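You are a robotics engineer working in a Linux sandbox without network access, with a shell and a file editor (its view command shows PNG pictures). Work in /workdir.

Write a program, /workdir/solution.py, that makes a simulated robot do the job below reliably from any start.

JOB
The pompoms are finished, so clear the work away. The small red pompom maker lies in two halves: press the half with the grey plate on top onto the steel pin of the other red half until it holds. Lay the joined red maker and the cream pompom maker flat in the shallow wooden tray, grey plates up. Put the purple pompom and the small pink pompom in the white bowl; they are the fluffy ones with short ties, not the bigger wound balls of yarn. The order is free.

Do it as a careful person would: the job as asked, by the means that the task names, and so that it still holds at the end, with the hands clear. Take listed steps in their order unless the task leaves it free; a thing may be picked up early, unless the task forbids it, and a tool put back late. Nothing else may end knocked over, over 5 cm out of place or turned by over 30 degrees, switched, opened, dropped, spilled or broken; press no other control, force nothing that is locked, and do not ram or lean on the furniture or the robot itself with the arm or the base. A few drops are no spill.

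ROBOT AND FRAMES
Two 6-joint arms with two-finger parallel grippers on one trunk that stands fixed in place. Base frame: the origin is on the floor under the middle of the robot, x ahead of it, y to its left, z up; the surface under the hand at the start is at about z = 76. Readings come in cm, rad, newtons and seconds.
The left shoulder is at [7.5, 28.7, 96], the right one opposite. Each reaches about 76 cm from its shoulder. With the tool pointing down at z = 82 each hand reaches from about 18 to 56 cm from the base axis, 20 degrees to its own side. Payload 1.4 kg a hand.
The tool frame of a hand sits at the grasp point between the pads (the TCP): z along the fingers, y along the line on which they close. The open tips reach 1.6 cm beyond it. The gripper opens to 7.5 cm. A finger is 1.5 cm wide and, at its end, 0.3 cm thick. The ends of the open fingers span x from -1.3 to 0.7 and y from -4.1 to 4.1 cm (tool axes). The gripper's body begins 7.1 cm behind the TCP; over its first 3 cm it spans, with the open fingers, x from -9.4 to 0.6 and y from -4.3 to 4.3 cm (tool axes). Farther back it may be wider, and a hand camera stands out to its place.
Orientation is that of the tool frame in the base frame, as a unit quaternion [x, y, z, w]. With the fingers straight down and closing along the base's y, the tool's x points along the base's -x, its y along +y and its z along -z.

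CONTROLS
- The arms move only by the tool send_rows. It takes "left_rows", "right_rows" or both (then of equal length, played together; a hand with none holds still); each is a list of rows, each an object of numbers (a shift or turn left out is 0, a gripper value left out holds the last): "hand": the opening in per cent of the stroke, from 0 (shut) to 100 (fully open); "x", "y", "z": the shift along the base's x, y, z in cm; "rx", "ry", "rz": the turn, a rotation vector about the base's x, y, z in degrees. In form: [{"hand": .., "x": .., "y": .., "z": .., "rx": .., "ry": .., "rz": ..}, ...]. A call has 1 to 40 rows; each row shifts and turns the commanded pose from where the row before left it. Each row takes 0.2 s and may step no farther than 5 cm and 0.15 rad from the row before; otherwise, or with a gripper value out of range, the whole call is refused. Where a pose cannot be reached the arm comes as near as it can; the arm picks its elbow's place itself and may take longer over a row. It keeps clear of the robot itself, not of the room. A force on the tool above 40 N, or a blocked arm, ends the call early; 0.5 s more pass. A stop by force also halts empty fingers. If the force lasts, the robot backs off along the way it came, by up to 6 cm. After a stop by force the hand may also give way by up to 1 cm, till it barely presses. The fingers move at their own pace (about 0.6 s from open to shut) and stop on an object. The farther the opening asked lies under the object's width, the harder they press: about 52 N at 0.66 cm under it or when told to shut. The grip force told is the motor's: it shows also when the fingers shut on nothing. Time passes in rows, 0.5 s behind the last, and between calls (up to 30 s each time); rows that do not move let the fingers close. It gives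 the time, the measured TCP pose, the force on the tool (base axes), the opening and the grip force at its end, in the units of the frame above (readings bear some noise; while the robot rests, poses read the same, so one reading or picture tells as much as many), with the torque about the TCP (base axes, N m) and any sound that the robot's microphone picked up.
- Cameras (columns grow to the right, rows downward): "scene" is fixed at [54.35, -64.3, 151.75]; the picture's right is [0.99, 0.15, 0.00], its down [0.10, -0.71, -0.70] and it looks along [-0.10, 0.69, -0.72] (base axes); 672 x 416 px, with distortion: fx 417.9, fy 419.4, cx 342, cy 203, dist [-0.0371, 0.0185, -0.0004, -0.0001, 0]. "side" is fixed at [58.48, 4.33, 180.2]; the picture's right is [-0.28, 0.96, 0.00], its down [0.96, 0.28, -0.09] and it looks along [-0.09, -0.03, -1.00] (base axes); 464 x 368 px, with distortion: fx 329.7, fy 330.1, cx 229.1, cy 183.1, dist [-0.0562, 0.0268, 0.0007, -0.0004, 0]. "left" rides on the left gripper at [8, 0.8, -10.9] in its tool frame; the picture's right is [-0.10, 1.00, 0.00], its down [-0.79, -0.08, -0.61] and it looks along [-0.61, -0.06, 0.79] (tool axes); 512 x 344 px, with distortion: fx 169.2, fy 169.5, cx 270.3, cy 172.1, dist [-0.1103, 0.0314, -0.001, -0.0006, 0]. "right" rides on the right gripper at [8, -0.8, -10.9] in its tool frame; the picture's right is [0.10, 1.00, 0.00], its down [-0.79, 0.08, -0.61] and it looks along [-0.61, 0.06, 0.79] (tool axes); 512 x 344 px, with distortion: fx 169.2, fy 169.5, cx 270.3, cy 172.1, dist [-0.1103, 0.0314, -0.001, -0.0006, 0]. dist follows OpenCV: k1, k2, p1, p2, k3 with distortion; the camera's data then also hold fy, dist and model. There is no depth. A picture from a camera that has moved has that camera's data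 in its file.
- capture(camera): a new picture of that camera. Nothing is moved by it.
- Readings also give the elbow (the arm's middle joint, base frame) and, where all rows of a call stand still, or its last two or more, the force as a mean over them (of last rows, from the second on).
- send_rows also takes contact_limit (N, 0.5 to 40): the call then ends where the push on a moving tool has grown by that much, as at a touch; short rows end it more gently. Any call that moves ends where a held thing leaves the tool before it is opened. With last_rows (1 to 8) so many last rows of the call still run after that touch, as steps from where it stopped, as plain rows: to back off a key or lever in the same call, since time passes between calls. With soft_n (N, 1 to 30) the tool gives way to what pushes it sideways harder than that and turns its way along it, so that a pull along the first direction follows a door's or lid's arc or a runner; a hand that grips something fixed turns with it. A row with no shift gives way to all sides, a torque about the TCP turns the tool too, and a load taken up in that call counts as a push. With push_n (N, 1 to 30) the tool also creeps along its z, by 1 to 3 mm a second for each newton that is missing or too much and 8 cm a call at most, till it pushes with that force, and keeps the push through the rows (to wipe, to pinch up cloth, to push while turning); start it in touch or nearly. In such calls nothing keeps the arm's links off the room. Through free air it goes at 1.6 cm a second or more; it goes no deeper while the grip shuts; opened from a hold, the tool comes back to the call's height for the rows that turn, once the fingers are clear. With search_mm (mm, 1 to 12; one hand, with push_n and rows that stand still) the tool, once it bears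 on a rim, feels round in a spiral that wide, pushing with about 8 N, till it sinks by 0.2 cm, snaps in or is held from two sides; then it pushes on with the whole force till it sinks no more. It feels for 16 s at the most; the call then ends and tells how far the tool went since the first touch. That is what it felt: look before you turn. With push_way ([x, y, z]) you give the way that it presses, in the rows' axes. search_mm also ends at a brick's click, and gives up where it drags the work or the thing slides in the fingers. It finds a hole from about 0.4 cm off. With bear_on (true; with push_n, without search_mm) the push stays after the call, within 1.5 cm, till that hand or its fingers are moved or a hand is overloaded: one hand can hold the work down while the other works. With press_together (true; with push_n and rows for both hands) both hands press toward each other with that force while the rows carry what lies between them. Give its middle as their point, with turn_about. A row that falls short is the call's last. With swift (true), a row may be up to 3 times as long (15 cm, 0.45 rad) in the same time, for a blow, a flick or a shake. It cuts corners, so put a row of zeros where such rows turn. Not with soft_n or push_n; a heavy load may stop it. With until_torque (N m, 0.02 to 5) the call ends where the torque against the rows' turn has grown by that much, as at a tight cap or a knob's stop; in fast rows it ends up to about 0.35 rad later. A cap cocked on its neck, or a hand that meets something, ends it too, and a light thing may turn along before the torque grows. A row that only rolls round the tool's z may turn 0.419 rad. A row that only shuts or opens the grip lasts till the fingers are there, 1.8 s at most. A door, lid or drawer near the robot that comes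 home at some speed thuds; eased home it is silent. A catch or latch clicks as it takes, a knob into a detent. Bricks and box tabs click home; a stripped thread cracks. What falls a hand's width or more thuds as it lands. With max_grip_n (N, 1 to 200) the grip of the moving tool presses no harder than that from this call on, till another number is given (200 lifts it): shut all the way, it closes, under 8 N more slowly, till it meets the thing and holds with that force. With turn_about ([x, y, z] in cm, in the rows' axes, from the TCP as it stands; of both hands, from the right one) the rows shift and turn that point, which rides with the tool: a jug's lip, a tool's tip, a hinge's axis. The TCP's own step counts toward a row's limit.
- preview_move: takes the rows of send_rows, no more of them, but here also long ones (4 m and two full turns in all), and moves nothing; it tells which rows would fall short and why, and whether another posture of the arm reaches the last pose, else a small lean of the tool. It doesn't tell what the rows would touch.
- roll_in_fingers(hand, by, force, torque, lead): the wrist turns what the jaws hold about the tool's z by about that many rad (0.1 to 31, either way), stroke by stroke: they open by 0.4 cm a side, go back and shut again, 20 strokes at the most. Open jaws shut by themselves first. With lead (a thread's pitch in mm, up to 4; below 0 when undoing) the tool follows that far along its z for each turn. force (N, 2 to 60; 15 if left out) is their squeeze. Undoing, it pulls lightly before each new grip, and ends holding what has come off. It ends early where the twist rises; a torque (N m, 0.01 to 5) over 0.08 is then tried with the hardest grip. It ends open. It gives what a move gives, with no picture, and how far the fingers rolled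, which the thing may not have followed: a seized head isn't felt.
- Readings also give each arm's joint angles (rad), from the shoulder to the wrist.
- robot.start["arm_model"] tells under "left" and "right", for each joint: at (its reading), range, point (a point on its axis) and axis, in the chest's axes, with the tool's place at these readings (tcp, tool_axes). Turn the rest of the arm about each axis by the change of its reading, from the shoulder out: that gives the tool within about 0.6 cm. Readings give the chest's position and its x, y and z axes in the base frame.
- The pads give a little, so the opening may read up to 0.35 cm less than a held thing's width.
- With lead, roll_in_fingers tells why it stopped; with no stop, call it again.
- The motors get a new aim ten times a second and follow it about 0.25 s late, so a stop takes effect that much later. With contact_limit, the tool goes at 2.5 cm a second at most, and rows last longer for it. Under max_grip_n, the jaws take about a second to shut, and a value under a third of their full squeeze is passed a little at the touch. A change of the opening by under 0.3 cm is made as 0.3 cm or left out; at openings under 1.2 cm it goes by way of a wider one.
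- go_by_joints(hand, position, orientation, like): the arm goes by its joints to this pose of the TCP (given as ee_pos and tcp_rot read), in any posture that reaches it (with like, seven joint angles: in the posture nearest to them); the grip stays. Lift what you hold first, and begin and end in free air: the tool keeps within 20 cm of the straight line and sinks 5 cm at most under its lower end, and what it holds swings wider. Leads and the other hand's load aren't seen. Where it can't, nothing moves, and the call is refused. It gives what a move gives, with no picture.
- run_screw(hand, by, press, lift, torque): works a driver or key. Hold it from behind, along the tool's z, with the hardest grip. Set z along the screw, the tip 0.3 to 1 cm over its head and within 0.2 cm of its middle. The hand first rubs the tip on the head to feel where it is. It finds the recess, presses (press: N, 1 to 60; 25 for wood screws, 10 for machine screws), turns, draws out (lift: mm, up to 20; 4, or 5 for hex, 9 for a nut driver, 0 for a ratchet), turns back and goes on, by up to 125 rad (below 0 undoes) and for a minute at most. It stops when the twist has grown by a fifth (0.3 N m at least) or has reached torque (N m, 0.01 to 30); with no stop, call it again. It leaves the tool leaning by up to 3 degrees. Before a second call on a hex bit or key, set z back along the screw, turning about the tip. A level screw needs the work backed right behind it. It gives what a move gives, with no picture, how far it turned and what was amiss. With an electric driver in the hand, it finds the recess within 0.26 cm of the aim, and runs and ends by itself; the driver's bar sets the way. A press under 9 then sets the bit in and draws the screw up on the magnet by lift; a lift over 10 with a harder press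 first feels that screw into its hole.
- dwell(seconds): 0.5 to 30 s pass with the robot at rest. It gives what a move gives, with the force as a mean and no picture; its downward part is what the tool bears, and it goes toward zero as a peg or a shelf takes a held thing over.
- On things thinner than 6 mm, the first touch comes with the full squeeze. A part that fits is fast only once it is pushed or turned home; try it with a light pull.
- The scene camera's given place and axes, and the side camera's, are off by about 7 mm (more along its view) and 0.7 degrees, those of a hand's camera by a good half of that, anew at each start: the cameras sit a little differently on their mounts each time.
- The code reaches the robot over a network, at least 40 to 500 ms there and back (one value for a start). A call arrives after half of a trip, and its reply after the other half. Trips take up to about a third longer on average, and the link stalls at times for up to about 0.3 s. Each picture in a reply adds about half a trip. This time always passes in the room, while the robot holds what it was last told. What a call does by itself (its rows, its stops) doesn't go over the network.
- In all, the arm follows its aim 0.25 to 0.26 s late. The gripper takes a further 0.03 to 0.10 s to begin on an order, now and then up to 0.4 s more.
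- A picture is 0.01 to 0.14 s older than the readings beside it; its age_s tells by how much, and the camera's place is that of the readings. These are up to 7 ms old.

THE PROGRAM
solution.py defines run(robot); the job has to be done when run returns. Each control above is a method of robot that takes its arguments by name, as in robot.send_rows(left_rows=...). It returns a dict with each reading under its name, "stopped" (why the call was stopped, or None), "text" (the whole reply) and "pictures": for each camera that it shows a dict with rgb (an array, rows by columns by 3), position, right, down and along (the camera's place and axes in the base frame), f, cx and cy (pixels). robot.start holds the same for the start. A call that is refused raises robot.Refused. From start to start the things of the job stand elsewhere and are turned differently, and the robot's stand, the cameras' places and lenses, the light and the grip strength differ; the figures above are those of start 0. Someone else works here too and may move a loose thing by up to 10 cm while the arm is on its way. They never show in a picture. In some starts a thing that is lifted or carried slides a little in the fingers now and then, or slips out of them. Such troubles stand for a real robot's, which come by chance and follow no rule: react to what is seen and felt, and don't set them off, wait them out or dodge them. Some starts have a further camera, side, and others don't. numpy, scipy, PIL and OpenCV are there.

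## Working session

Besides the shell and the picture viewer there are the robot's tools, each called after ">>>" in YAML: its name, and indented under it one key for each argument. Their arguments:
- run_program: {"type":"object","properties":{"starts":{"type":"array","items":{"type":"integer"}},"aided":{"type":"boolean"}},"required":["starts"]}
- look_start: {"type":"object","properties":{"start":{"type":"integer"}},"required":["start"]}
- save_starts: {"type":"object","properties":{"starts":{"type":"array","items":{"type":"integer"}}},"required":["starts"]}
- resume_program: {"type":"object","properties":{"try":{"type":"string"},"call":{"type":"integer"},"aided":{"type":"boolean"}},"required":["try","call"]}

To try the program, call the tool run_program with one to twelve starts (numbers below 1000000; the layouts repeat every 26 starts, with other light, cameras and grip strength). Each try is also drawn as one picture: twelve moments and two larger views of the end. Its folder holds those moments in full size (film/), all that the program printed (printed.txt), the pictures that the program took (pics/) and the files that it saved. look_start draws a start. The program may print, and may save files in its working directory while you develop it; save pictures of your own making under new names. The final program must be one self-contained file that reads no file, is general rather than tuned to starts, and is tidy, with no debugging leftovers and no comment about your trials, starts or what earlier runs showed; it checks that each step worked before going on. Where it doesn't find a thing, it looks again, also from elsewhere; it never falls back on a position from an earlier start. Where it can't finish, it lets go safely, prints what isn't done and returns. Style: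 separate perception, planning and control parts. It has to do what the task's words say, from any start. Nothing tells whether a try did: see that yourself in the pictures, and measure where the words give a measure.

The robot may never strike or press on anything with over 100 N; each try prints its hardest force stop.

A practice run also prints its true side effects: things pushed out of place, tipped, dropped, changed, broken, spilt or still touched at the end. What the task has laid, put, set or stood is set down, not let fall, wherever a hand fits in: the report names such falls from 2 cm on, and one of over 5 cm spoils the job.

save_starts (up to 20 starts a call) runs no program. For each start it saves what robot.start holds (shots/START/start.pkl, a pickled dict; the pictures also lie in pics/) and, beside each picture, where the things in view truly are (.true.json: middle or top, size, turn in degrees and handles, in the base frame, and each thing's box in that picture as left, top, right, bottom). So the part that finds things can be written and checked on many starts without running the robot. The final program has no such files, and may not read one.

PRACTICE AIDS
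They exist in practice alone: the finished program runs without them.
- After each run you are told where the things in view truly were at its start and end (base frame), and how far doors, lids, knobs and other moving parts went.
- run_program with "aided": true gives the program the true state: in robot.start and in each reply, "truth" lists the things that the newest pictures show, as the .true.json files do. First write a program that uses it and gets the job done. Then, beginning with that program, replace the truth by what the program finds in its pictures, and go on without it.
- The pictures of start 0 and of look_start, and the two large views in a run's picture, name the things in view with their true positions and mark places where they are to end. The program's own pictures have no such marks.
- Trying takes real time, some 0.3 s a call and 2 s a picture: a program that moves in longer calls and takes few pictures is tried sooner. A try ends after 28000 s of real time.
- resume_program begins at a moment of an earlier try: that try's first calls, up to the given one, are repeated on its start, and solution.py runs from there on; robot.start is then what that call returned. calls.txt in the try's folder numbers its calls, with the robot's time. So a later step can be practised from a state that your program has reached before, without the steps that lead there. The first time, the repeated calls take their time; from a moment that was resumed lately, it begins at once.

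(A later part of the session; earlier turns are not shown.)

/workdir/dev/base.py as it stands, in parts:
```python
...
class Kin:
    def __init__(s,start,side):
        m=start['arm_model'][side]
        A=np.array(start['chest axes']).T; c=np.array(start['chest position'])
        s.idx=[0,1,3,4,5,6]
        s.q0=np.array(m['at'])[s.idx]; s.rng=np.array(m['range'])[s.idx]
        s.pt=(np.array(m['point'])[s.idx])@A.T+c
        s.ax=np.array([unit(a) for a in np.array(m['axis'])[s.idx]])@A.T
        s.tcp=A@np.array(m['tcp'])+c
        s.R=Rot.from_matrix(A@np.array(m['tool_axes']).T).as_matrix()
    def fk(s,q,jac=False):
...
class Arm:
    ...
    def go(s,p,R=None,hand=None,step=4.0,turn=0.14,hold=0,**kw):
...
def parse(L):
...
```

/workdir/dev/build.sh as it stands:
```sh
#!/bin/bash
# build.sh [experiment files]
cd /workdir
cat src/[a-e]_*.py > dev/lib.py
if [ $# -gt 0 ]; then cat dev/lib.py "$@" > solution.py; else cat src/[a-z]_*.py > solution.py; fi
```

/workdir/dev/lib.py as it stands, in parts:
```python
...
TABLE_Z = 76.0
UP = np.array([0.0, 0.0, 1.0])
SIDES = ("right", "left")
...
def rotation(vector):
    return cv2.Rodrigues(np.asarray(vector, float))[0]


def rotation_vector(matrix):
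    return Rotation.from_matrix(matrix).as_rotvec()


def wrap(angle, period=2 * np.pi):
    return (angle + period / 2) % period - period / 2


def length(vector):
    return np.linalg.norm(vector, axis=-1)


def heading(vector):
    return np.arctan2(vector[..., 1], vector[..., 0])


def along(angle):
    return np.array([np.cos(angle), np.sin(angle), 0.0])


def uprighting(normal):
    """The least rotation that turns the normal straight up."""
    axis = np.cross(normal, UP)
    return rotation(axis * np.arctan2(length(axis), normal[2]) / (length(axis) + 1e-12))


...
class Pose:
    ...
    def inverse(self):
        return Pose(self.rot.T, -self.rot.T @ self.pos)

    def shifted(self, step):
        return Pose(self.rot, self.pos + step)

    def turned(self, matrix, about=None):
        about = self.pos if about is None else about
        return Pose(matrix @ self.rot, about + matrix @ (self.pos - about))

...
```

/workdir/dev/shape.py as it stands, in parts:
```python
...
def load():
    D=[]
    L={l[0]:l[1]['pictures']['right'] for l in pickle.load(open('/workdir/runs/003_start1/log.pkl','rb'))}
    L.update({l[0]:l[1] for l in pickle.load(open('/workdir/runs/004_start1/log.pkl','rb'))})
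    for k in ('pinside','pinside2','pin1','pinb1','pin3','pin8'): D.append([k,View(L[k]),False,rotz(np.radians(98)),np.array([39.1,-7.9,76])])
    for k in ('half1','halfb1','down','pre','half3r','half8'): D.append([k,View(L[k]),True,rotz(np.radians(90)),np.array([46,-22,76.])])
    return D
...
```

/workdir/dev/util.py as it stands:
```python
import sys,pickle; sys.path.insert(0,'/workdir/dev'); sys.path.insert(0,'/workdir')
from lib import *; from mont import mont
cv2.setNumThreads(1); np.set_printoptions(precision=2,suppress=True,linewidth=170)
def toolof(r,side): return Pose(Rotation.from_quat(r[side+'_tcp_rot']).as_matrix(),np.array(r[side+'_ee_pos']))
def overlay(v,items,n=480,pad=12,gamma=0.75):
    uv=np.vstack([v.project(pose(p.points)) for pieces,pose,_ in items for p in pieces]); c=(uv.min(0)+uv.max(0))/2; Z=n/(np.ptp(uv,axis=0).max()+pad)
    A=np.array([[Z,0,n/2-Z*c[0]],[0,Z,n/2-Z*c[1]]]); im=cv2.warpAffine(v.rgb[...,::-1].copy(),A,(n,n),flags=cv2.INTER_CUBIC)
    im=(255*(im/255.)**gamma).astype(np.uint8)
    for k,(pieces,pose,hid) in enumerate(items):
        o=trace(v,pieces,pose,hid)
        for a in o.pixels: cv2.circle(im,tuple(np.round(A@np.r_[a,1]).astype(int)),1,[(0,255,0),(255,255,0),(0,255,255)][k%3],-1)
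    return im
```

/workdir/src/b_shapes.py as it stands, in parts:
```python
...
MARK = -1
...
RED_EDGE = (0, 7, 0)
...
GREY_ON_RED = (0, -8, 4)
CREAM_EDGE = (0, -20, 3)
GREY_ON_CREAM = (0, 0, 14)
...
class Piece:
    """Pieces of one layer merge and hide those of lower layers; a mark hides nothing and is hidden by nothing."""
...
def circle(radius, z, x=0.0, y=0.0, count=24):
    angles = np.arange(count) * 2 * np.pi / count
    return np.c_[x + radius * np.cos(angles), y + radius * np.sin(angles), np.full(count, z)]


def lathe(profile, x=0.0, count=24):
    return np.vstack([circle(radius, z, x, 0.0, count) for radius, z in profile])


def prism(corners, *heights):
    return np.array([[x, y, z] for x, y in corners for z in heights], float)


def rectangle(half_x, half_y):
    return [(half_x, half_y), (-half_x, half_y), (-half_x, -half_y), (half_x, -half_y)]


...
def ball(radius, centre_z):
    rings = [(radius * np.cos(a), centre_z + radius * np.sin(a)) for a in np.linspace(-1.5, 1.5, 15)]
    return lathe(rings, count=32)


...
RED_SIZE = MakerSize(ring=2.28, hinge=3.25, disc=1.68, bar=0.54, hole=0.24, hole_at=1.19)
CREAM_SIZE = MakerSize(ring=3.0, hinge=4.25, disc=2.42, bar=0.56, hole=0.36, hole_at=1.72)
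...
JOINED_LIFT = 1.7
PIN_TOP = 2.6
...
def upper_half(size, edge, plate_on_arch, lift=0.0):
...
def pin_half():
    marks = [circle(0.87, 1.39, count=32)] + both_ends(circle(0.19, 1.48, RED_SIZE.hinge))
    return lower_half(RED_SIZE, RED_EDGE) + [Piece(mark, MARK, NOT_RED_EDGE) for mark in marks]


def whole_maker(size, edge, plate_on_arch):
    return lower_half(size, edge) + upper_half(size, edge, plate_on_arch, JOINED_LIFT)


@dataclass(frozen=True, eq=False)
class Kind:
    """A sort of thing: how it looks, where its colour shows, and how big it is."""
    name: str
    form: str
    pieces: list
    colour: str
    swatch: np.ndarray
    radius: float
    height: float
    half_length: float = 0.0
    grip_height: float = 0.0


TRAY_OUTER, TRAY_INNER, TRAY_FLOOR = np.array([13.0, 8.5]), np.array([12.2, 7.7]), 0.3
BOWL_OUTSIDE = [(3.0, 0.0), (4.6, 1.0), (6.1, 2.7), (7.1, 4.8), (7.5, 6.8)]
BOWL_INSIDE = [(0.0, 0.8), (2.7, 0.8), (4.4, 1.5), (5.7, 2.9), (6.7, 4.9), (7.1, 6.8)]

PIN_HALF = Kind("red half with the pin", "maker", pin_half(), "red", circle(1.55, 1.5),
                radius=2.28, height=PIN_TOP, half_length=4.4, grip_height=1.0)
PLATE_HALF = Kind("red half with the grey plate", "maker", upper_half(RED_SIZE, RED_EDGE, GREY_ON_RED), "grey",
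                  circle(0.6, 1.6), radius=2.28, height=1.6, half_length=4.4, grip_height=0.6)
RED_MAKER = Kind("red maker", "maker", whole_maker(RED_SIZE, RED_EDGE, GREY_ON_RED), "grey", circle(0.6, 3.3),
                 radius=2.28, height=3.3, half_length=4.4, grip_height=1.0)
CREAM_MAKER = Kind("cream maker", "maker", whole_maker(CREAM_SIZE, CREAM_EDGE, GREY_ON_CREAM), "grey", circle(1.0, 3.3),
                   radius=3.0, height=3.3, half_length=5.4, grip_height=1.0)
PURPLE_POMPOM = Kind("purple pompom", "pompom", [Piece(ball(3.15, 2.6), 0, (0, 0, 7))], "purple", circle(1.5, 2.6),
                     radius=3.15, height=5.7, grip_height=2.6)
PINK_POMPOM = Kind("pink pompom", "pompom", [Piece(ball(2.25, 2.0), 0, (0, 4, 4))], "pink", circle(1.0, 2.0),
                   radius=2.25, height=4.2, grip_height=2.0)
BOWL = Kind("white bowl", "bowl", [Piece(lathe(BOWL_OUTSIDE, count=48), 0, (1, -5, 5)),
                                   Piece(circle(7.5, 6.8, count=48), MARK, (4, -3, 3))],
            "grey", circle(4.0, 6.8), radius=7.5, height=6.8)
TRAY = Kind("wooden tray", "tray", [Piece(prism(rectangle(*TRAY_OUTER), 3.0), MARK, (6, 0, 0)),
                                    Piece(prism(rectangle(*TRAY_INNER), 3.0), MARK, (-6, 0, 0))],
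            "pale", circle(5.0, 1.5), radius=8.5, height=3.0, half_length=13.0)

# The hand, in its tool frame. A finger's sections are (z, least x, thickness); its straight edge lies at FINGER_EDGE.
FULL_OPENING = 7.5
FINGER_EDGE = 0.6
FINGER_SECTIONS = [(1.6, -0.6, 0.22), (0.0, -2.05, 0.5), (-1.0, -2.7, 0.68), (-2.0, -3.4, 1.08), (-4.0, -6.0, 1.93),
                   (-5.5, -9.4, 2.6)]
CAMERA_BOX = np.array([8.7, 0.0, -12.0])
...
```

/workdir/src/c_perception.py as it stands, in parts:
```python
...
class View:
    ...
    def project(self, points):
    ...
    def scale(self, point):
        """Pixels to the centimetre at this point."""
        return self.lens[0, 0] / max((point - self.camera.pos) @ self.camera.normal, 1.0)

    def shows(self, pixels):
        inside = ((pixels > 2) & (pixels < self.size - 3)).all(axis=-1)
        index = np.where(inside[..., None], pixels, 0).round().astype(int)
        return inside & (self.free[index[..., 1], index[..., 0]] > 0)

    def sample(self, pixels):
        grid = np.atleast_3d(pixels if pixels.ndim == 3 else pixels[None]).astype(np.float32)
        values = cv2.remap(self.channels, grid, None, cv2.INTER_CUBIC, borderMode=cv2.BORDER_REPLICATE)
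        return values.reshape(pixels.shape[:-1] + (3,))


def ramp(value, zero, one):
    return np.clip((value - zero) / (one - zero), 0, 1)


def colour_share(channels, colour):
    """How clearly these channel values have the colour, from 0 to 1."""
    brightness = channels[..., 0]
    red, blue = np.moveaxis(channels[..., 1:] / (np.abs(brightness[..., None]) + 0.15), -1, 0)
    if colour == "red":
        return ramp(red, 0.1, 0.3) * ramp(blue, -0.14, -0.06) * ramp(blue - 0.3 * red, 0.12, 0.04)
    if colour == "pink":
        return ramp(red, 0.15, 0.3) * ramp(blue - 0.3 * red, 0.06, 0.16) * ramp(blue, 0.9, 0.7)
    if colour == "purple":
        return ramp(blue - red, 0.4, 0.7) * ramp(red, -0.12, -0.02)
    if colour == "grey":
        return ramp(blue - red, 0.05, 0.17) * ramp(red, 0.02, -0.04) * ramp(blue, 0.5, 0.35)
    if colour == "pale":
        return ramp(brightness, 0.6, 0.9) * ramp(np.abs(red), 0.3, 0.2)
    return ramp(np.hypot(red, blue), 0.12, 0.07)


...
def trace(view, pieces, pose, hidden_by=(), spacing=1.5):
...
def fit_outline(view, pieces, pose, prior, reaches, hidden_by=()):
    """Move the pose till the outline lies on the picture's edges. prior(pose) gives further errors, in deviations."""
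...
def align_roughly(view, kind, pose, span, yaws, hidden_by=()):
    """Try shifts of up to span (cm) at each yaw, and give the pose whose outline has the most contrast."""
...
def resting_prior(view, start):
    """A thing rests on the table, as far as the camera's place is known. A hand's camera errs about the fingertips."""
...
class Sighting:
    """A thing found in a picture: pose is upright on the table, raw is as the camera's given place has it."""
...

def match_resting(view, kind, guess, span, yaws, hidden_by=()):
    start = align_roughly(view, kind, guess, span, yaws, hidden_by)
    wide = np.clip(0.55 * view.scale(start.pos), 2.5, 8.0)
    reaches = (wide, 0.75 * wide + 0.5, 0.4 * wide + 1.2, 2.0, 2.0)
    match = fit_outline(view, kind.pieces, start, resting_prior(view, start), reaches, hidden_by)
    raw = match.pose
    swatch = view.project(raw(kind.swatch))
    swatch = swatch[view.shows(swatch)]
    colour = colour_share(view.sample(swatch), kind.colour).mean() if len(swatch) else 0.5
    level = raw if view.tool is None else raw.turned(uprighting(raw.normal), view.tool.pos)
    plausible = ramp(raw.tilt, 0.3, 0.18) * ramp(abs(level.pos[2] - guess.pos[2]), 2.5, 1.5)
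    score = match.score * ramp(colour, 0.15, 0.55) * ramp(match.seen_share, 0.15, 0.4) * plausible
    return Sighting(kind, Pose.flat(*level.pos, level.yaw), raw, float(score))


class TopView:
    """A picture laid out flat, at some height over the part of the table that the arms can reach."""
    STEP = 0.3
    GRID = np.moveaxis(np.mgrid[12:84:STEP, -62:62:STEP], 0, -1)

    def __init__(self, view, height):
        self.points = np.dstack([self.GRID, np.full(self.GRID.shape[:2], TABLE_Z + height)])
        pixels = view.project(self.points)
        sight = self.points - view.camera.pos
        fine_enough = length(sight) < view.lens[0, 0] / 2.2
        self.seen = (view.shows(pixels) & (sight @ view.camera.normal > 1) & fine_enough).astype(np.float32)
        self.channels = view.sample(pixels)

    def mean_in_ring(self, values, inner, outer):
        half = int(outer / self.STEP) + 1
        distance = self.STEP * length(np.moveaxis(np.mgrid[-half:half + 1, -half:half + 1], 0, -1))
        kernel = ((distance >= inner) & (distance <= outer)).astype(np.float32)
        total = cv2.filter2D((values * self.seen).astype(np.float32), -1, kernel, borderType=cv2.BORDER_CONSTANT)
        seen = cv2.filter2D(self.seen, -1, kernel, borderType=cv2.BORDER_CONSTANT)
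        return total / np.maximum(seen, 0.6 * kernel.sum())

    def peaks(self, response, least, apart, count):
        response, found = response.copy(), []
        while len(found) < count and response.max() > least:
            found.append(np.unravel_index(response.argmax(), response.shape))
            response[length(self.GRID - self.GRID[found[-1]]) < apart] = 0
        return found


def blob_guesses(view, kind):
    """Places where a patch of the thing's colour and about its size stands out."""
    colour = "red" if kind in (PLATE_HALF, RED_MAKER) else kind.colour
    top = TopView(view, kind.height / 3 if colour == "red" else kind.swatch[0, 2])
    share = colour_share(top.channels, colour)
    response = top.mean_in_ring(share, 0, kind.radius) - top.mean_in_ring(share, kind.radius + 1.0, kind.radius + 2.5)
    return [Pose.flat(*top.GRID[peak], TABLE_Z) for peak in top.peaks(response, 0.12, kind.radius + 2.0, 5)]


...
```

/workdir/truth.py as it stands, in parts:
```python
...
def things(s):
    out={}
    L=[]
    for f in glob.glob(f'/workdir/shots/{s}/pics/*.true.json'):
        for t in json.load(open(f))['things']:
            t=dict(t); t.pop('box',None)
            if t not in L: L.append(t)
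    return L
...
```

View /workdir/v/a.png

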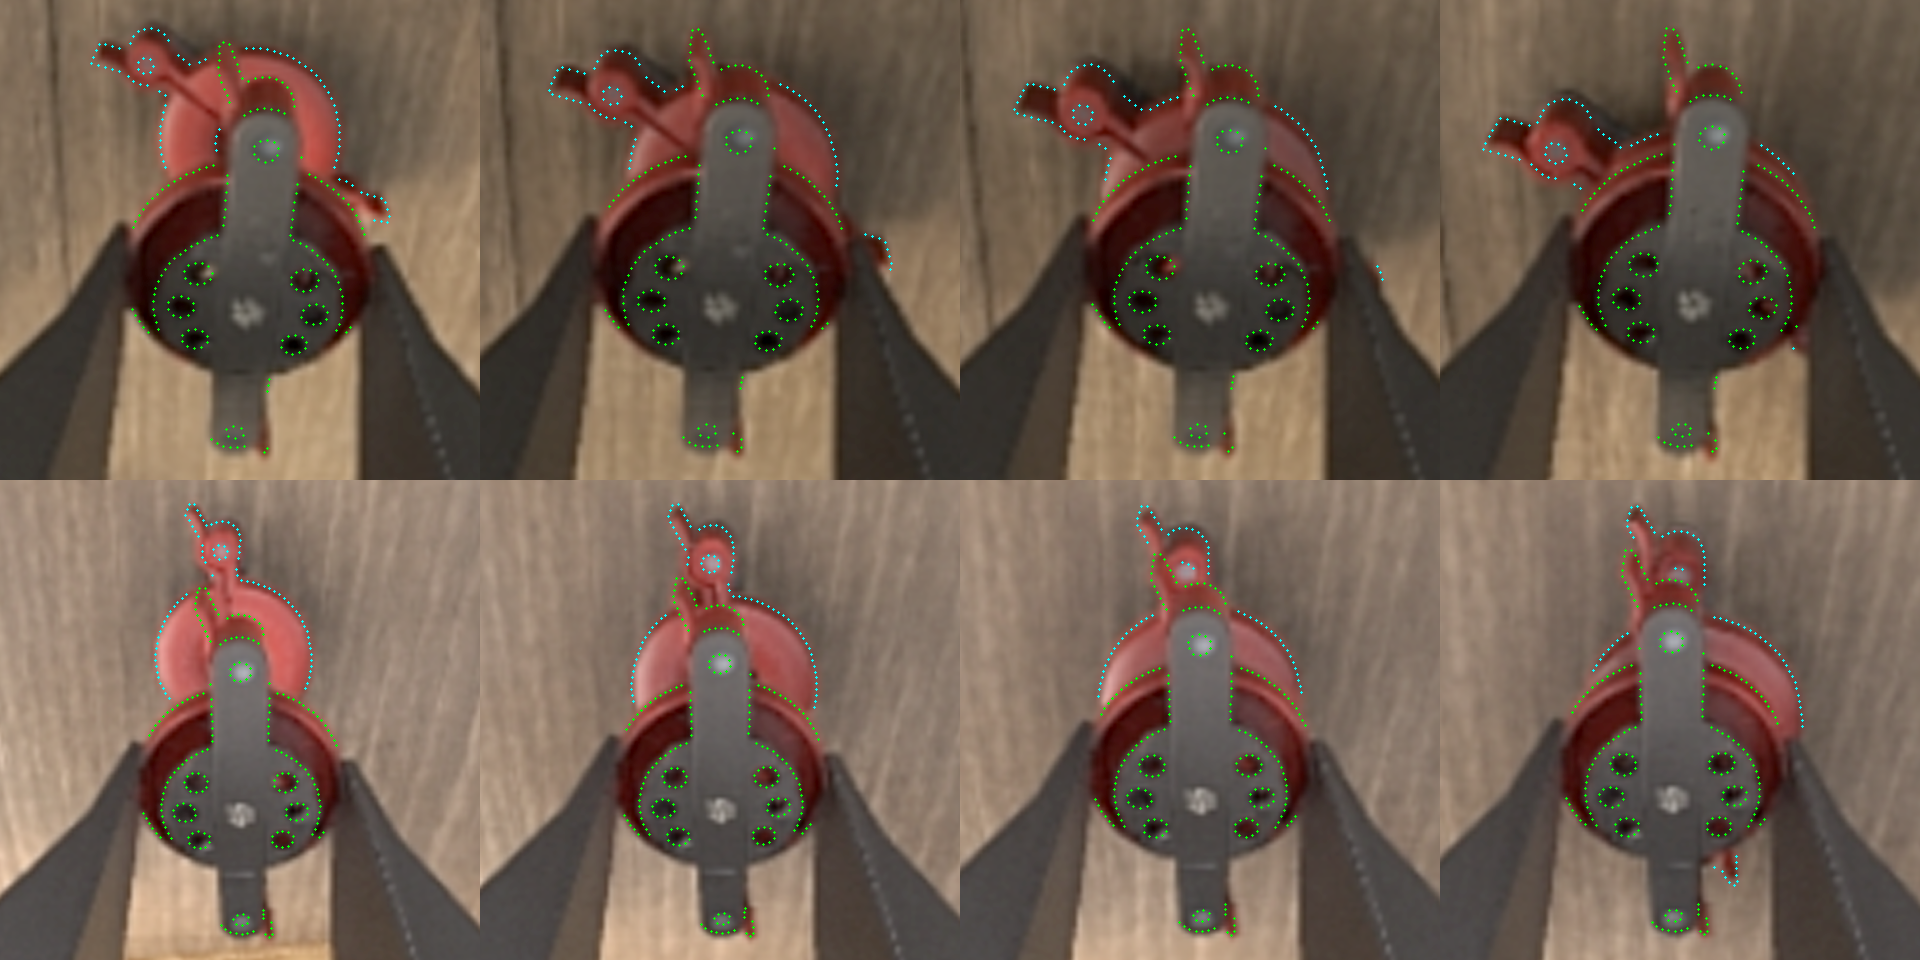

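```bash
cd /workdir; python - <<'E'
p='src/b_shapes.py'; s=open(p).read()
a=s.index('@dataclass(frozen=True, eq=False)\nclass Kind:'); b=s.index('# The hand, in its tool frame.')
s=s[:a]+'''@dataclass(frozen=True, eq=False)
class Kind:
    """A sort of thing. Swatches pair a colour with points that show it; it is gripped grip_depth behind the tips."""
    name: str
    form: str
    pieces: list
    swatches: list
    radius: float
    height: float
    half_length: float = 0.0
    grip_height: float = 0.0
    grip_depth: float = 0.0

    @property
    def middle(self):
        return self.grip_height * UP


def pompom(colour, radius, centre_z, edge):
    return Kind(f"{colour} pompom", "pompom", [Piece(ball(radius, centre_z), 0, edge)],
                [(colour, circle(radius / 2, centre_z))], radius, centre_z + radius, grip_height=centre_z, grip_depth=1.6)


TRAY_OUTER, TRAY_INNER, TRAY_FLOOR = np.array([13.0, 8.5]), np.array([12.2, 7.7]), 0.3
BOWL_OUTSIDE = np.array([(3.0, 0.0), (4.6, 1.0), (6.1, 2.7), (7.1, 4.8), (7.5, 6.8)])
BOWL_INSIDE = np.array([(2.7, 0.8), (4.4, 1.5), (5.7, 2.9), (6.7, 4.9), (7.1, 6.8)])

PIN_HALF = Kind("red half with the pin", "maker", pin_half(), [("red", circle(1.55, 1.5))],
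                radius=2.28, height=PIN_TOP, half_length=4.4, grip_height=1.05, grip_depth=0.7)
PLATE_HALF = Kind("red half with the grey plate", "maker", upper_half(RED_SIZE, RED_EDGE, GREY_ON_RED),
                  [("grey", circle(0.6, 1.6))],
                  radius=2.28, height=1.6, half_length=4.4, grip_height=0.6, grip_depth=0.45)
RED_MAKER = Kind("red maker", "maker", whole_maker(RED_SIZE, RED_EDGE, GREY_ON_RED), [("grey", circle(0.6, 3.3))],
                 radius=2.28, height=3.3, half_length=4.4, grip_height=1.6, grip_depth=1.15)
CREAM_MAKER = Kind("cream maker", "maker", whole_maker(CREAM_SIZE, CREAM_EDGE, GREY_ON_CREAM),
                   [("grey", circle(1.0, 3.3)), ("dull", circle(2.8, 2.3))],
                   radius=3.0, height=3.3, half_length=5.4, grip_height=1.6, grip_depth=1.15)
PURPLE_POMPOM = pompom("purple", 3.15, 2.6, (0, 0, 7))
PINK_POMPOM = pompom("pink", 2.25, 2.0, (0, 4, 4))
BOWL = Kind("white bowl", "bowl",
            [Piece(lathe(BOWL_OUTSIDE, count=48), 0, (1, -5, 5)), Piece(circle(7.5, 6.8, count=48), MARK, (4, -3, 3))],
            [("grey", circle(6.0, 6.8))], radius=7.5, height=6.8)
TRAY = Kind("wooden tray", "tray", [Piece(prism(rectangle(*TRAY_OUTER), 3.0), MARK, (6, 0, 0)),
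                                    Piece(prism(rectangle(*TRAY_INNER), 3.0), MARK, (-6, 0, 0))],
            [("pale", circle(5.0, 1.5))], radius=8.5, height=3.0, half_length=13.0)
HOMES = {RED_MAKER: TRAY, CREAM_MAKER: TRAY, PURPLE_POMPOM: BOWL, PINK_POMPOM: BOWL}

'''+s[b:]
open(p,'w').write(s)

p='src/c_perception.py'; s=open(p).read()
s=s.replace('''    return ramp(np.hypot(red, blue), 0.12, 0.07)
''','''    if colour == "dull":
        return ramp(red, 0.1, 0.02) * ramp(blue, -0.2, -0.12)
    return ramp(np.hypot(red, blue), 0.12, 0.07)
''')
a=s.index('def match_resting('); b=s.index('class TopView:')
s=s[:a]+'''def share_at(view, pixels, colour, hidden_by=(), unseen=1.0):
    seen = view.shows(pixels)
    for hull in hidden_by:
        seen &= hull.distance(pixels) > 1
    return colour_share(view.sample(pixels[seen]), colour).mean() if seen.any() else unseen


def colour_fit(view, kind, pose, hidden_by=()):
    """Whether the thing's colours are where they belong. A pompom's ends at its outline, unlike a ball of yarn's."""
    fit = np.prod([ramp(share_at(view, view.project(pose(points)), colour, hidden_by), 0.15, 0.55)
                   for colour, points in kind.swatches])
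    if kind.form == "pompom":
        outline = trace(view, kind.pieces, pose, hidden_by)
        beyond = outline.pixels + outline.normals * (0.4 * view.scale(pose.pos) + 0.8)
        fit *= ramp(share_at(view, beyond, kind.swatches[0][0], hidden_by, 0.0), 0.5, 0.2)
    return fit


def match_resting(view, kind, guess, span, yaws, hidden_by=()):
    start = align_roughly(view, kind, guess, span, yaws, hidden_by)
    wide = np.clip(0.55 * view.scale(start.pos), 2.5, 8.0)
    reaches = (wide, 0.75 * wide + 0.5, 0.4 * wide + 1.2, 2.0, 2.0)
    match = fit_outline(view, kind.pieces, start, resting_prior(view, start), reaches, hidden_by)
    raw = match.pose
    level = raw if view.tool is None else raw.turned(uprighting(raw.normal), view.tool.pos)
    plausible = ramp(raw.tilt, 0.3, 0.18) * ramp(abs(level.pos[2] - guess.pos[2]), 2.5, 1.5)
    score = match.score * colour_fit(view, kind, raw, hidden_by) * ramp(match.seen_share, 0.15, 0.4) * plausible
    return Sighting(kind, Pose.flat(*level.pos, level.yaw), raw, float(score))


'''+s[b:]
s=s.replace('''    colour = "red" if kind in (PLATE_HALF, RED_MAKER) else kind.colour
    top = TopView(view, kind.height / 3 if colour == "red" else kind.swatch[0, 2])
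''','''    colour, points = ("red", [kind.middle]) if kind in (PLATE_HALF, RED_MAKER) else kind.swatches[0]
    top = TopView(view, points[0][2])
''')
open(p,'w').write(s)
E
cat > src/d_planning.py <<'E'


# ======================================================================================================== planning
# A world maps each kind of thing to its pose. A hold is the pose of the tool in the frame of the thing it grips.

HOVER = 8.0
AZIMUTHS = np.radians(np.arange(0, 360, 15))
LEANS = np.radians([0, -15, 10, 20, 28, 35, 41, 46, 51, 56])


def tool_rotation(azimuth, lean):
    """Fingers that close level and lean from straight down toward the azimuth, with the camera behind them."""
    return rotation(azimuth * UP) @ rotation([0, -lean, 0]) @ np.diag([-1.0, 1.0, -1.0])


def stack(poses):
    return np.array([pose.rot for pose in poses]), np.array([pose.pos for pose in poses])


class Reach:
    """Which tool poses an arm can take: it turns on its base, bends in one plane, and swings and rolls its wrist."""
    JOINTS = [0, 1, 3, 4, 5, 6]

    def __init__(self, start, side):
        model = start["arm_model"][side]
        chest = Pose(np.array(start["chest axes"], float).T, np.array(start["chest position"], float))
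        tool = chest @ Pose(np.array(model["tool_axes"], float).T, np.array(model["tcp"], float))
        base, shoulder, elbow, pitch, swing, _ = chest(model["point"])[self.JOINTS]
        swing_axis = chest.rot @ model["axis"][5]
        wrist = swing + swing_axis * (swing_axis @ (pitch - swing))
        self.base = base * [1, 1, 0]
        self.shoulder = np.array([length((shoulder - base)[:2]), shoulder[2]])
        self.links = length(np.diff([shoulder, elbow, pitch, wrist], axis=0))
        self.wrist = tool.inverse()(wrist)
        zero = self._angles(*stack([tool]))[0][0] - np.array(model["at"])[self.JOINTS]
        self.limits = np.array(model["range"])[self.JOINTS].T + zero

    def _angles(self, rots, places):
        upper, fore, last = self.links
        wrist = places + rots @ self.wrist - self.base
        bearing = heading(wrist)
        outward = np.c_[np.cos(bearing), np.sin(bearing), np.zeros(len(bearing))]
        fingers = rots[:, :, 2]
        dip = np.arctan2(-fingers[:, 2], (fingers * outward).sum(axis=1))
        swing = np.arcsin(np.clip((fingers * np.cross(outward, UP)).sum(axis=1), -1, 1))
        across = np.einsum("ni,nij->nj", -np.sin(dip)[:, None] * outward - np.cos(dip)[:, None] * UP, rots)
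        span = np.c_[length(wrist[:, :2]) - last * np.cos(dip), wrist[:, 2] + last * np.sin(dip)] - self.shoulder
        bend = np.arccos(np.clip((length(span) ** 2 - upper ** 2 - fore ** 2) / (2 * upper * fore), -1, 1))
        upper_dip = -heading(span) - np.arctan2(fore * np.sin(bend), upper + fore * np.cos(bend))
        angles = np.c_[bearing, upper_dip, bend, dip - upper_dip - bend, swing, -heading(across)]
        return angles, upper + fore - length(span)

    def slack(self, rots, places):
        """About how far each pose is from the end of the arm's reach; below zero beyond it."""
        angles, stretch = self._angles(rots, places)
        return np.minimum(stretch, 15 * np.minimum(angles - self.limits[0], self.limits[1] - angles).min(axis=1))

    def distance(self, point):
        return length((point - self.base)[..., :2])

    def pose(self, radius, bearing, z, lean):
        return Pose(tool_rotation(bearing, lean), self.base + radius * along(bearing) + z * UP)


def gap(kind, pose, points):
    """How far the points are from a thing, which counts as solid down to the table; below zero inside it."""
    local = (points - pose.pos) @ pose.rot
    flat, above = local[..., :2], local[..., 2] - kind.height
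    if kind.form == "pompom":
        return np.hypot(length(flat), np.maximum(local[..., 2] - kind.grip_height, 0)) - 0.8 * kind.radius
    if kind is TRAY:
        aside = np.maximum((np.abs(flat) - TRAY_OUTER).max(axis=-1), (TRAY_INNER - np.abs(flat)).min(axis=-1))
    elif kind is BOWL:
        inside = np.interp(local[..., 2], BOWL_INSIDE[:, 1], BOWL_INSIDE[:, 0])
        aside = np.maximum(length(flat) - kind.radius, 0.85 * (inside - length(flat)))
    else:
        bar = length(np.maximum(np.abs(flat) - [kind.half_length - 0.8, 0], 0)) - 0.8
        aside = np.minimum(length(flat) - kind.radius, bar)
    return np.where((aside > 0) & (above > 0), np.hypot(aside, above), np.maximum(aside, above))


def clearance(rots, places, points, obstacles):
    """For each pose, the least gap between its points and the obstacles."""
    spread = points @ rots.transpose(0, 2, 1) + places[:, None]
    gaps = [gap(kind, pose, spread).min(axis=1) for kind, pose in obstacles.items()]
    return np.min(gaps + [np.full(len(places), np.inf)], axis=0)


def height_over_table(rots, places, points):
    return (rots[:, 2] @ points.T).min(axis=1) + places[:, 2] - TABLE_Z


def without(world, *kinds):
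    return {kind: pose for kind, pose in world.items() if kind not in kinds}


def hand_points(opening):
    depths, least, thickness = np.array(FINGER_SECTIONS[::-1]).T
    fingers = [[x, side * (opening / 2 + np.interp(z, depths, thickness)), z]
               for z in np.linspace(depths[0], depths[-1], 8) for side in (1, -1)
               for x in np.linspace(np.interp(z, depths, least), FINGER_EDGE, 3)]
    palm = [[x, y, -5.5] for x in (-9.4, -4.3, FINGER_EDGE) for y in (-2.0, 2.0)]
    return np.vstack([fingers, palm, camera_points()])


def camera_points():
    box = np.array(list(itertools.product((-1.2, 1.2), (-2.0, 0.0, 2.0), (-1.2, 1.2)))) + CAMERA_BOX
    return np.vstack([box, CAMERA_BOX * [0.5, 1, 1]])


def body_points(kind):
    if kind.form == "pompom":
        return lathe([(0.5 * kind.radius, 0.0), (kind.radius, kind.grip_height)], count=8)
    ends = [(side * kind.half_length * share, y) for side in (1, -1) for share in (0.75, 1.0) for y in (-0.7, 0.7)]
    return np.vstack([circle(kind.radius, 0.0, count=12), prism(ends, 0.0)])


def loose_opening(kind):
    """An opening that is just clear of the thing."""
    return min(FULL_OPENING, 2 * kind.radius + 1.2)


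def posture_costs(reach, tools, opening, obstacles):
    """What speaks against each of these tool poses: little reach to spare, a strong lean, things close by."""
    rots, places = stack(tools)
    slack = np.minimum(reach.slack(rots, places), reach.slack(rots, places + HOVER * UP) + 0.8)
    room = height_over_table(rots, places, camera_points()) - 0.3
    usable = (slack > 1.0) & (room > 0.3)
    room[usable] = np.minimum(room[usable], clearance(rots[usable], places[usable], hand_points(opening), obstacles))
    lean = np.arccos(np.clip(-rots[:, 2, 2], -1, 1))
    costs = 0.5 * np.maximum(3.5 - slack, 0) ** 2 + 3 * lean ** 2 + 2 * np.maximum(1.8 - room, 0) ** 2
    return np.where(usable & (room > 0.0), costs, np.inf)


def make_hold(kind, azimuth, lean):
    rot = tool_rotation(azimuth, lean)
    tip_z, tip_x, _ = FINGER_SECTIONS[0]
    place = kind.middle - rot @ [-0.44 * kind.grip_depth, 0, tip_z - kind.grip_depth]
    lowest = min((place + rot @ [x, 0, tip_z])[2] for x in (tip_x, FINGER_EDGE))
    return Pose(rot, place + max(0.15 - lowest, 0) * UP)


def possible_holds(kind):
    """Pairs of a hold and its cost. A maker is taken by its ring, clear of the hinges at its two ends."""
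    if kind.form == "pompom":
        return [(make_hold(kind, azimuth, lean), 0.0) for azimuth in AZIMUTHS for lean in LEANS]
    return [(make_hold(kind, end + askew, lean), 6 * askew ** 2)
            for end in (0, np.pi) for askew in np.radians(np.arange(-40, 41, 10)) for lean in LEANS
            if abs(askew) < 0.45 + 0.5 * lean]


@dataclass
class Berths:
    """Poses in which a thing may be put down, each with a cost. The host is what it is put in or on, if anything."""
    host: Kind
    poses: list
    costs: np.ndarray


def free_berths(world, kind, host, poses, costs, wanted, least):
    room = clearance(*stack(poses), body_points(kind), without(world, kind))
    costs = costs + 2 * np.maximum(wanted - room, 0) ** 2
    keep = np.flatnonzero(room > least)
    return Berths(host, [poses[index] for index in keep], costs[keep])


def tray_berths(world, kind):
    """Places toward either end of the tray, which leaves the other end for the other maker."""
    spots = [(side * x, y) for side in (1, -1) for x in (4.0, 5.0, 6.0, 7.0) for y in (-3.0, -1.5, 0.0, 1.5, 3.0)]
    poses = [world[TRAY] @ Pose.flat(x, y, TRAY_FLOOR, yaw) for x, y in spots for yaw in AZIMUTHS]
    costs = np.repeat([0.3 * (abs(x) - 6) ** 2 + 0.05 * y ** 2 for x, y in spots], len(AZIMUTHS))
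    return free_berths(world, kind, TRAY, poses, costs, wanted=2.2, least=0.7)


def rest_height(world, kind, point):
    """How high a pompom's foot comes to rest over this point of the bowl, on the bowl or on the other pompom."""
    bowl, size = world[BOWL], kind.grip_height
    radii = np.linspace(0, BOWL_INSIDE[-1, 0], 30)
    aside = np.abs(radii - length((point - bowl.pos)[:2]))
    floor = np.interp(radii, *BOWL_INSIDE.T)
    heights = [bowl.pos[2] + (floor + np.sqrt(np.maximum(size ** 2 - aside ** 2, 0)))[aside < size].max()]
    for other, pose in without(world, kind).items():
        apart, touching = length((point - pose.pos)[:2]), size + other.grip_height
        if other.form == "pompom" and apart < touching:
            heights.append(pose(other.middle)[2] + np.sqrt(touching ** 2 - apart ** 2))
    return max(heights) - size


def bowl_berths(world, kind):
    """Places low in the bowl, somewhat off its middle so that both pompoms lie side by side."""
    spots = [(radius, world[BOWL].pos + radius * along(angle)) for radius in (1.5, 2.5, 3.3) for angle in AZIMUTHS[::3]]
    poses = [Pose.flat(*point[:2], rest_height(world, kind, point)) for _, point in spots]
    return Berths(BOWL, poses, np.array([1.5 * (pose.pos[2] - world[BOWL].pos[2]) for pose in poses]))


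def pin_berths(world):
    """The plate half seated on the pin half, in line with it."""
    return Berths(PIN_HALF, [world[PIN_HALF] @ Pose.flat(0, 0, JOINED_LIFT, yaw) for yaw in (0, np.pi)], np.zeros(2))


def table_berths(world, kind, taker, bareness):
    """Free places on the table from which the taker's arm can easily take the thing."""
    spots = [np.array([x, y, TABLE_Z]) for x in range(30, 49, 3) for y in range(-21, 22, 3)]
    poses, costs = [], []
    for spot in spots:
        if TRAY in world and (np.abs(world[TRAY].inverse()(spot)[:2]) < TRAY_OUTER).all():
            continue
        for askew in np.radians([0] if kind.form == "pompom" else [-40, -20, 0, 20, 40, 140, 160, 180, 200, 220]):
            poses.append(Pose.flat(*spot, heading(spot - taker.base) + askew))
            costs.append(0.03 * (taker.distance(spot) - 39) ** 2 + 0.04 * length(spot - world[kind].pos)
                         + np.sin(askew) ** 2 + 15 * (1 - bareness(spot)))
    return free_berths(world, kind, None, poses, np.array(costs), wanted=4.5, least=2.0)


@dataclass
class Placement:
    cost: float
    berth: Pose = None
    tool: Pose = None


def plan_placement(reach, world, kind, hold, berths, near=None):
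    """The best berth and tool pose for a thing held so. A maker keeps its lean; a pompom may be turned any way."""
    if not berths.poses:
        return Placement(np.inf)
    if kind.form == "pompom":
        middle = hold.inverse()(kind.middle)
        rots = [tool_rotation(azimuth, lean) for azimuth in AZIMUTHS for lean in LEANS]
        tools = [Pose(rot, berth(kind.middle) - rot @ middle) for berth in berths.poses for rot in rots]
    else:
        tools = [berth @ hold for berth in berths.poses]
    each = len(tools) // len(berths.poses)
    obstacles = without(world, kind, PIN_HALF) if berths.host is PIN_HALF else without(world, kind)
    costs = posture_costs(reach, tools, loose_opening(kind), obstacles) + np.repeat(berths.costs, each)
    costs += change_costs(tools, near)
    best = costs.argmin()
    return Placement(costs[best], berths.poses[best // each], tools[best])


def change_costs(tools, near):
    """A slight preference for staying near the tool's present pose."""
    if near is None:
        return 0.0
    rots, places = stack(tools)
    turn = np.arccos(np.clip(((rots * near.rot).sum(axis=(1, 2)) - 1) / 2, -1, 1))
    return 1.5 * turn + 0.1 * length((places - near.pos)[:, :2])


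@dataclass
class Transfer:
    """Which arm takes a thing by which hold, and where it is to go."""
    cost: float
    side: str = None
    hold: Pose = None
    berths: Berths = None


def plan_transfer(reaches, world, kind, berths, near=None):
    """The best hold with which one arm can both take the thing and put it in one of the berths."""
    holds, hold_costs = zip(*possible_holds(kind))
    tools = [world[kind] @ hold for hold in holds]
    best = Transfer(np.inf)
    for side, reach in reaches.items():
        costs = posture_costs(reach, tools, FULL_OPENING, without(world, kind)) + hold_costs + change_costs(tools, near)
        for index in np.argsort(costs)[:1 if kind.form == "pompom" else None]:
            if costs[index] >= best.cost:
                break
            cost = costs[index] + plan_placement(reach, world, kind, holds[index], berths).cost
            if cost < best.cost:
                best = Transfer(cost, side, holds[index], berths)
    return best


def swing_path(reach, start, goal):
    """Poses from start to goal that swing about the arm's base and never turn the wrist through its stop."""
    polar, leans = [], []
    for pose in (start, goal):
        bearing = heading(pose.pos - reach.base)
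        azimuth = bearing + wrap(heading(pose.rot[:, 1]) - np.pi / 2 - bearing)
        polar.append(np.array([reach.distance(pose.pos), bearing, pose.pos[2], azimuth]))
        leans.append(rotation(-azimuth * UP) @ pose.rot)
    change, tip = polar[1] - polar[0], rotation_vector(leans[1] @ leans[0].T)
    count = 2 + int(max(length(goal.pos - start.pos) / 2.0, abs(change[3]) / 0.09, length(tip) / 0.09))
    path = []
    for share in np.linspace(0, 1, count):
        radius, bearing, z, azimuth = polar[0] + share * change
        path.append(Pose(rotation(azimuth * UP) @ rotation(share * tip) @ leans[0],
                         reach.base + radius * along(bearing) + z * UP))
    return path


def plan_route(reach, start, goal, points, obstacles, margin):
    """The swing from start to goal, raised no more than it takes to keep the points clear of table and things."""
    path = swing_path(reach, start, goal)
    rots, places = stack(path)
    lifts = np.maximum(margin - height_over_table(rots, places, points), 0)
    for _ in range(30):
        lifts += 0.5 * (clearance(rots, places + lifts[:, None] * UP, points, obstacles) < margin)
    apart = np.abs(np.subtract.outer(np.arange(len(path)), np.arange(len(path))))
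    lifts = (lifts - np.maximum(apart - 2, 0)).max(axis=1)
    raised = [pose.shifted(lift * UP) for pose, lift in zip(path, lifts)]
    return raised[:1] + raised + raised[-1:] + [goal]
E
dev/build.sh
cat > dev/t5.py <<'E'
from util import *
import time,truth
from base import Kin,parse
st=pickle.load(open('shots/3/start.pkl','rb')); rng=np.random.default_rng(0)
for side in SIDES:
    K=Kin(st,side); R=Reach(st,side); E=[]
    for i in range(200):
        q=K.q0+rng.uniform(-1,1,6)*[1,.6,.6,.8,.8,1.5]; p,Rm=K.fk(q)
        a,_=R._angles(Rm[None],p[None]); E.append(a[0]-(R.limits[0]-K.rng[:,0])-q)
    print(np.abs(E).max(0).round(4),R.links,R.wrist,R.shoulder)
for r,z,l in [(24,98,25),(24,100,20),(22,98,15),(26,100,10),(24,96,0),(30,100,0),(30,95,-15),(40,95,0),(40,100,0)]:
    print(r,z,l,R.slack(*stack([R.pose(r,0.7,z,np.radians(l))])))
def world_of(s):
    o=parse(truth.things(s)); W={}
    if 'cream' not in o: o['cream']=dict(centre=list(np.array(o['half']['centre'])+[16,18,0]),yaw=90)
    for k,kind in dict(pin=PIN_HALF,half=PLATE_HALF,cream=CREAM_MAKER,purple=PURPLE_POMPOM,pink=PINK_POMPOM,bowl=BOWL,tray=TRAY).items():
        W[kind]=Pose.flat(*o[k].get('centre',o[k].get('top'))[:2],76,np.radians(o[k].get('yaw',0)) if kind.form!='pompom' else 0)
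    return W
def desc(t,W,kind,reaches):
    if not np.isfinite(t.cost): return '   --- none ---      '
    p=plan_placement(reaches[t.side],W,kind,t.hold,t.berths); lean=lambda x:np.degrees(np.arccos(-x.rot[2,2]))
    W[kind]=p.berth
    return f'{t.side[0]} {t.cost:4.1f} l{lean(t.hold):2.0f}/{lean(p.tool):2.0f} a{np.degrees(wrap(heading(t.hold.rot[:,1])-np.pi/2,np.pi)):4.0f}'
if __name__=='__main__':
  for s in range(26):
    st=pickle.load(open(f'shots/{s}/start.pkl','rb')); reaches={side:Reach(st,side) for side in SIDES}; W=world_of(s); out=[]; t0=time.time()
    out.append(desc(plan_transfer(reaches,W,PLATE_HALF,pin_berths(W)),W,PLATE_HALF,reaches))
    W[RED_MAKER]=W.pop(PIN_HALF); W.pop(PLATE_HALF)
    for kind in HOMES:
        b=(tray_berths if kind.form=='maker' else bowl_berths)(W,kind)
        out.append(desc(plan_transfer(reaches,W,kind,b),W,kind,reaches))
    print(f'{s:2d}',' | '.join(out),round(time.time()-t0,1))
E
python dev/t5.py
```

```text
[0. 0. 0. 0. 0. 0.] [26.4  25.22  7.4 ] [ -4.4    0.   -16.63] [ 2. 96.]
[4.19 0.13 0.03 6.28 1.59 2.98] [26.4  25.23  7.4 ] [ -4.4    0.   -16.63] [ 2. 96.]
24 98 25 [9.05]
24 100 20 [6.72]
22 98 15 [6.44]
26 100 10 [4.48]
24 96 0 [4.47]
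30 100 0 [1.49]
30 95 -15 [0.18]
40 95 0 [1.2]
40 100 0 [-2.98]
 0 r  2.8 l15/15 a -10 | l  0.4 l15/15 a   0 | r  6.4 l46/46 a -30 |    --- none ---       |    --- none ---       0.3
 1 r  0.0 l 0/ 0 a   0 | l  0.0 l 0/ 0 a   0 | r  5.8 l46/46 a -30 |    --- none ---       |    --- none ---       0.4
 2 r  0.0 l 0/ 0 a   0 | r  0.0 l 0/ 0 a   0 | l  1.1 l15/15 a  10 | r  7.9 l35/20 a   0 | r 10.7 l41/10 a   0 0.6
 3 r  0.0 l 0/ 0 a   0 | r  0.9 l20/20 a   0 | r  3.0 l35/35 a -20 |    --- none ---       |    --- none ---       0.4
 4 r  0.4 l10/10 a   0 | l  1.4 l15/15 a  10 | l  2.2 l15/15 a  10 |    --- none ---       |    --- none ---       0.6
 5 r  0.0 l 0/ 0 a   0 | l  0.0 l 0/ 0 a   0 | l  4.9 l35/35 a  30 |    --- none ---       |    --- none ---       0.6
 6 r  0.0 l 0/ 0 a   0 | l  0.0 l 0/ 0 a   0 | r  7.3 l46/46 a -30 |    --- none ---       |    --- none ---       0.5
 7 r  0.2 l10/10 a   0 | r  2.3 l35/35 a   0 | r  4.1 l46/46 a -10 | r  9.1 l41/20 a  15 | r  8.0 l41/20 a  30 0.7
 8 r  0.0 l 0/ 0 a   0 | l  0.2 l10/10 a   0 | r  5.7 l46/46 a -30 |    --- none ---       |    --- none ---       0.3
 9 r  3.4 l35/35 a -20 | l  1.8 l28/28 a   0 | l  7.8 l46/46 a  40 |    --- none ---       |    --- none ---       0.4
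10 r  0.7 l20/20 a   0 | r  0.7 l20/20 a   0 | l  5.2 l35/35 a  40 |    --- none ---       |    --- none ---       0.3
11 r  0.0 l 0/ 0 a   0 | l  0.1 l 0/ 0 a   0 | l  6.8 l41/41 a  40 |    --- none ---       |    --- none ---       0.5
12 r  0.0 l 0/ 0 a   0 | l  1.2 l20/20 a -10 | r  5.5 l46/46 a -30 |    --- none ---       |    --- none ---       0.5
13 r  3.0 l15/15 a  10 | r  0.0 l 0/ 0 a   0 | r  7.9 l46/46 a -40 |    --- none ---       |    --- none ---       0.1
14 r  0.0 l 0/ 0 a   0 | l  0.2 l10/10 a   0 | l  3.9 l35/35 a  30 | r 10.6 l46/20 a  15 | r  8.6 l46/20 a  45 0.8
15 r  0.0 l 0/ 0 a   0 | l  0.7 l20/20 a   0 | l  3.9 l35/35 a  30 | r  9.4 l46/20 a  30 | r  8.6 l46/20 a  45 0.7
16 r  0.0 l 0/ 0 a   0 | l  0.2 l10/10 a   0 | l  3.9 l35/35 a  30 | r  8.7 l46/20 a  30 | r  8.5 l46/10 a  45 0.9
17 r  0.0 l 0/ 0 a   0 | l  0.0 l 0/ 0 a   0 | l  0.4 l15/15 a   0 |    --- none ---       | r 13.0 l46/15 a  45 0.7
18 r  0.0 l 0/ 0 a   0 | l  0.0 l 0/ 0 a   0 | r  6.7 l46/46 a -30 |    --- none ---       |    --- none ---       0.4
19 r  0.0 l 0/ 0 a   0 | l  0.2 l 0/ 0 a -10 | l  4.1 l35/35 a  30 |    --- none ---       |    --- none ---       0.5
20 r  0.4 l10/10 a   0 | l  0.5 l10/10 a   0 | r  3.0 l35/35 a -20 | r  8.4 l41/20 a  15 | r  7.4 l41/10 a  45 0.7
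21 r  0.1 l 0/ 0 a   0 | l  3.9 l41/41 a  20 | l  3.9 l35/35 a  30 |    --- none ---       |    --- none ---       0.6
22 r  0.0 l 0/ 0 a   0 | r  0.0 l 0/ 0 a   0 | l  1.1 l15/15 a  10 | r  7.8 l35/10 a   0 | r  7.6 l35/10 a  15 0.7
23 r  0.0 l 0/ 0 a   0 | r  0.7 l20/20 a   0 | r  3.4 l41/41 a -10 |    --- none ---       |    --- none ---       0.3
24 r  0.0 l 0/ 0 a   0 | l  0.0 l 0/ 0 a   0 | r  3.9 l41/41 a -20 |    --- none ---       |    --- none ---       0.4
25 r  7.4 l41/41 a -40 | l  0.0 l 0/ 0 a   0 | l  2.2 l15/15 a  10 | r 11.3 l46/20 a  30 | l  9.4 l 0/46 a -60 0.9
```

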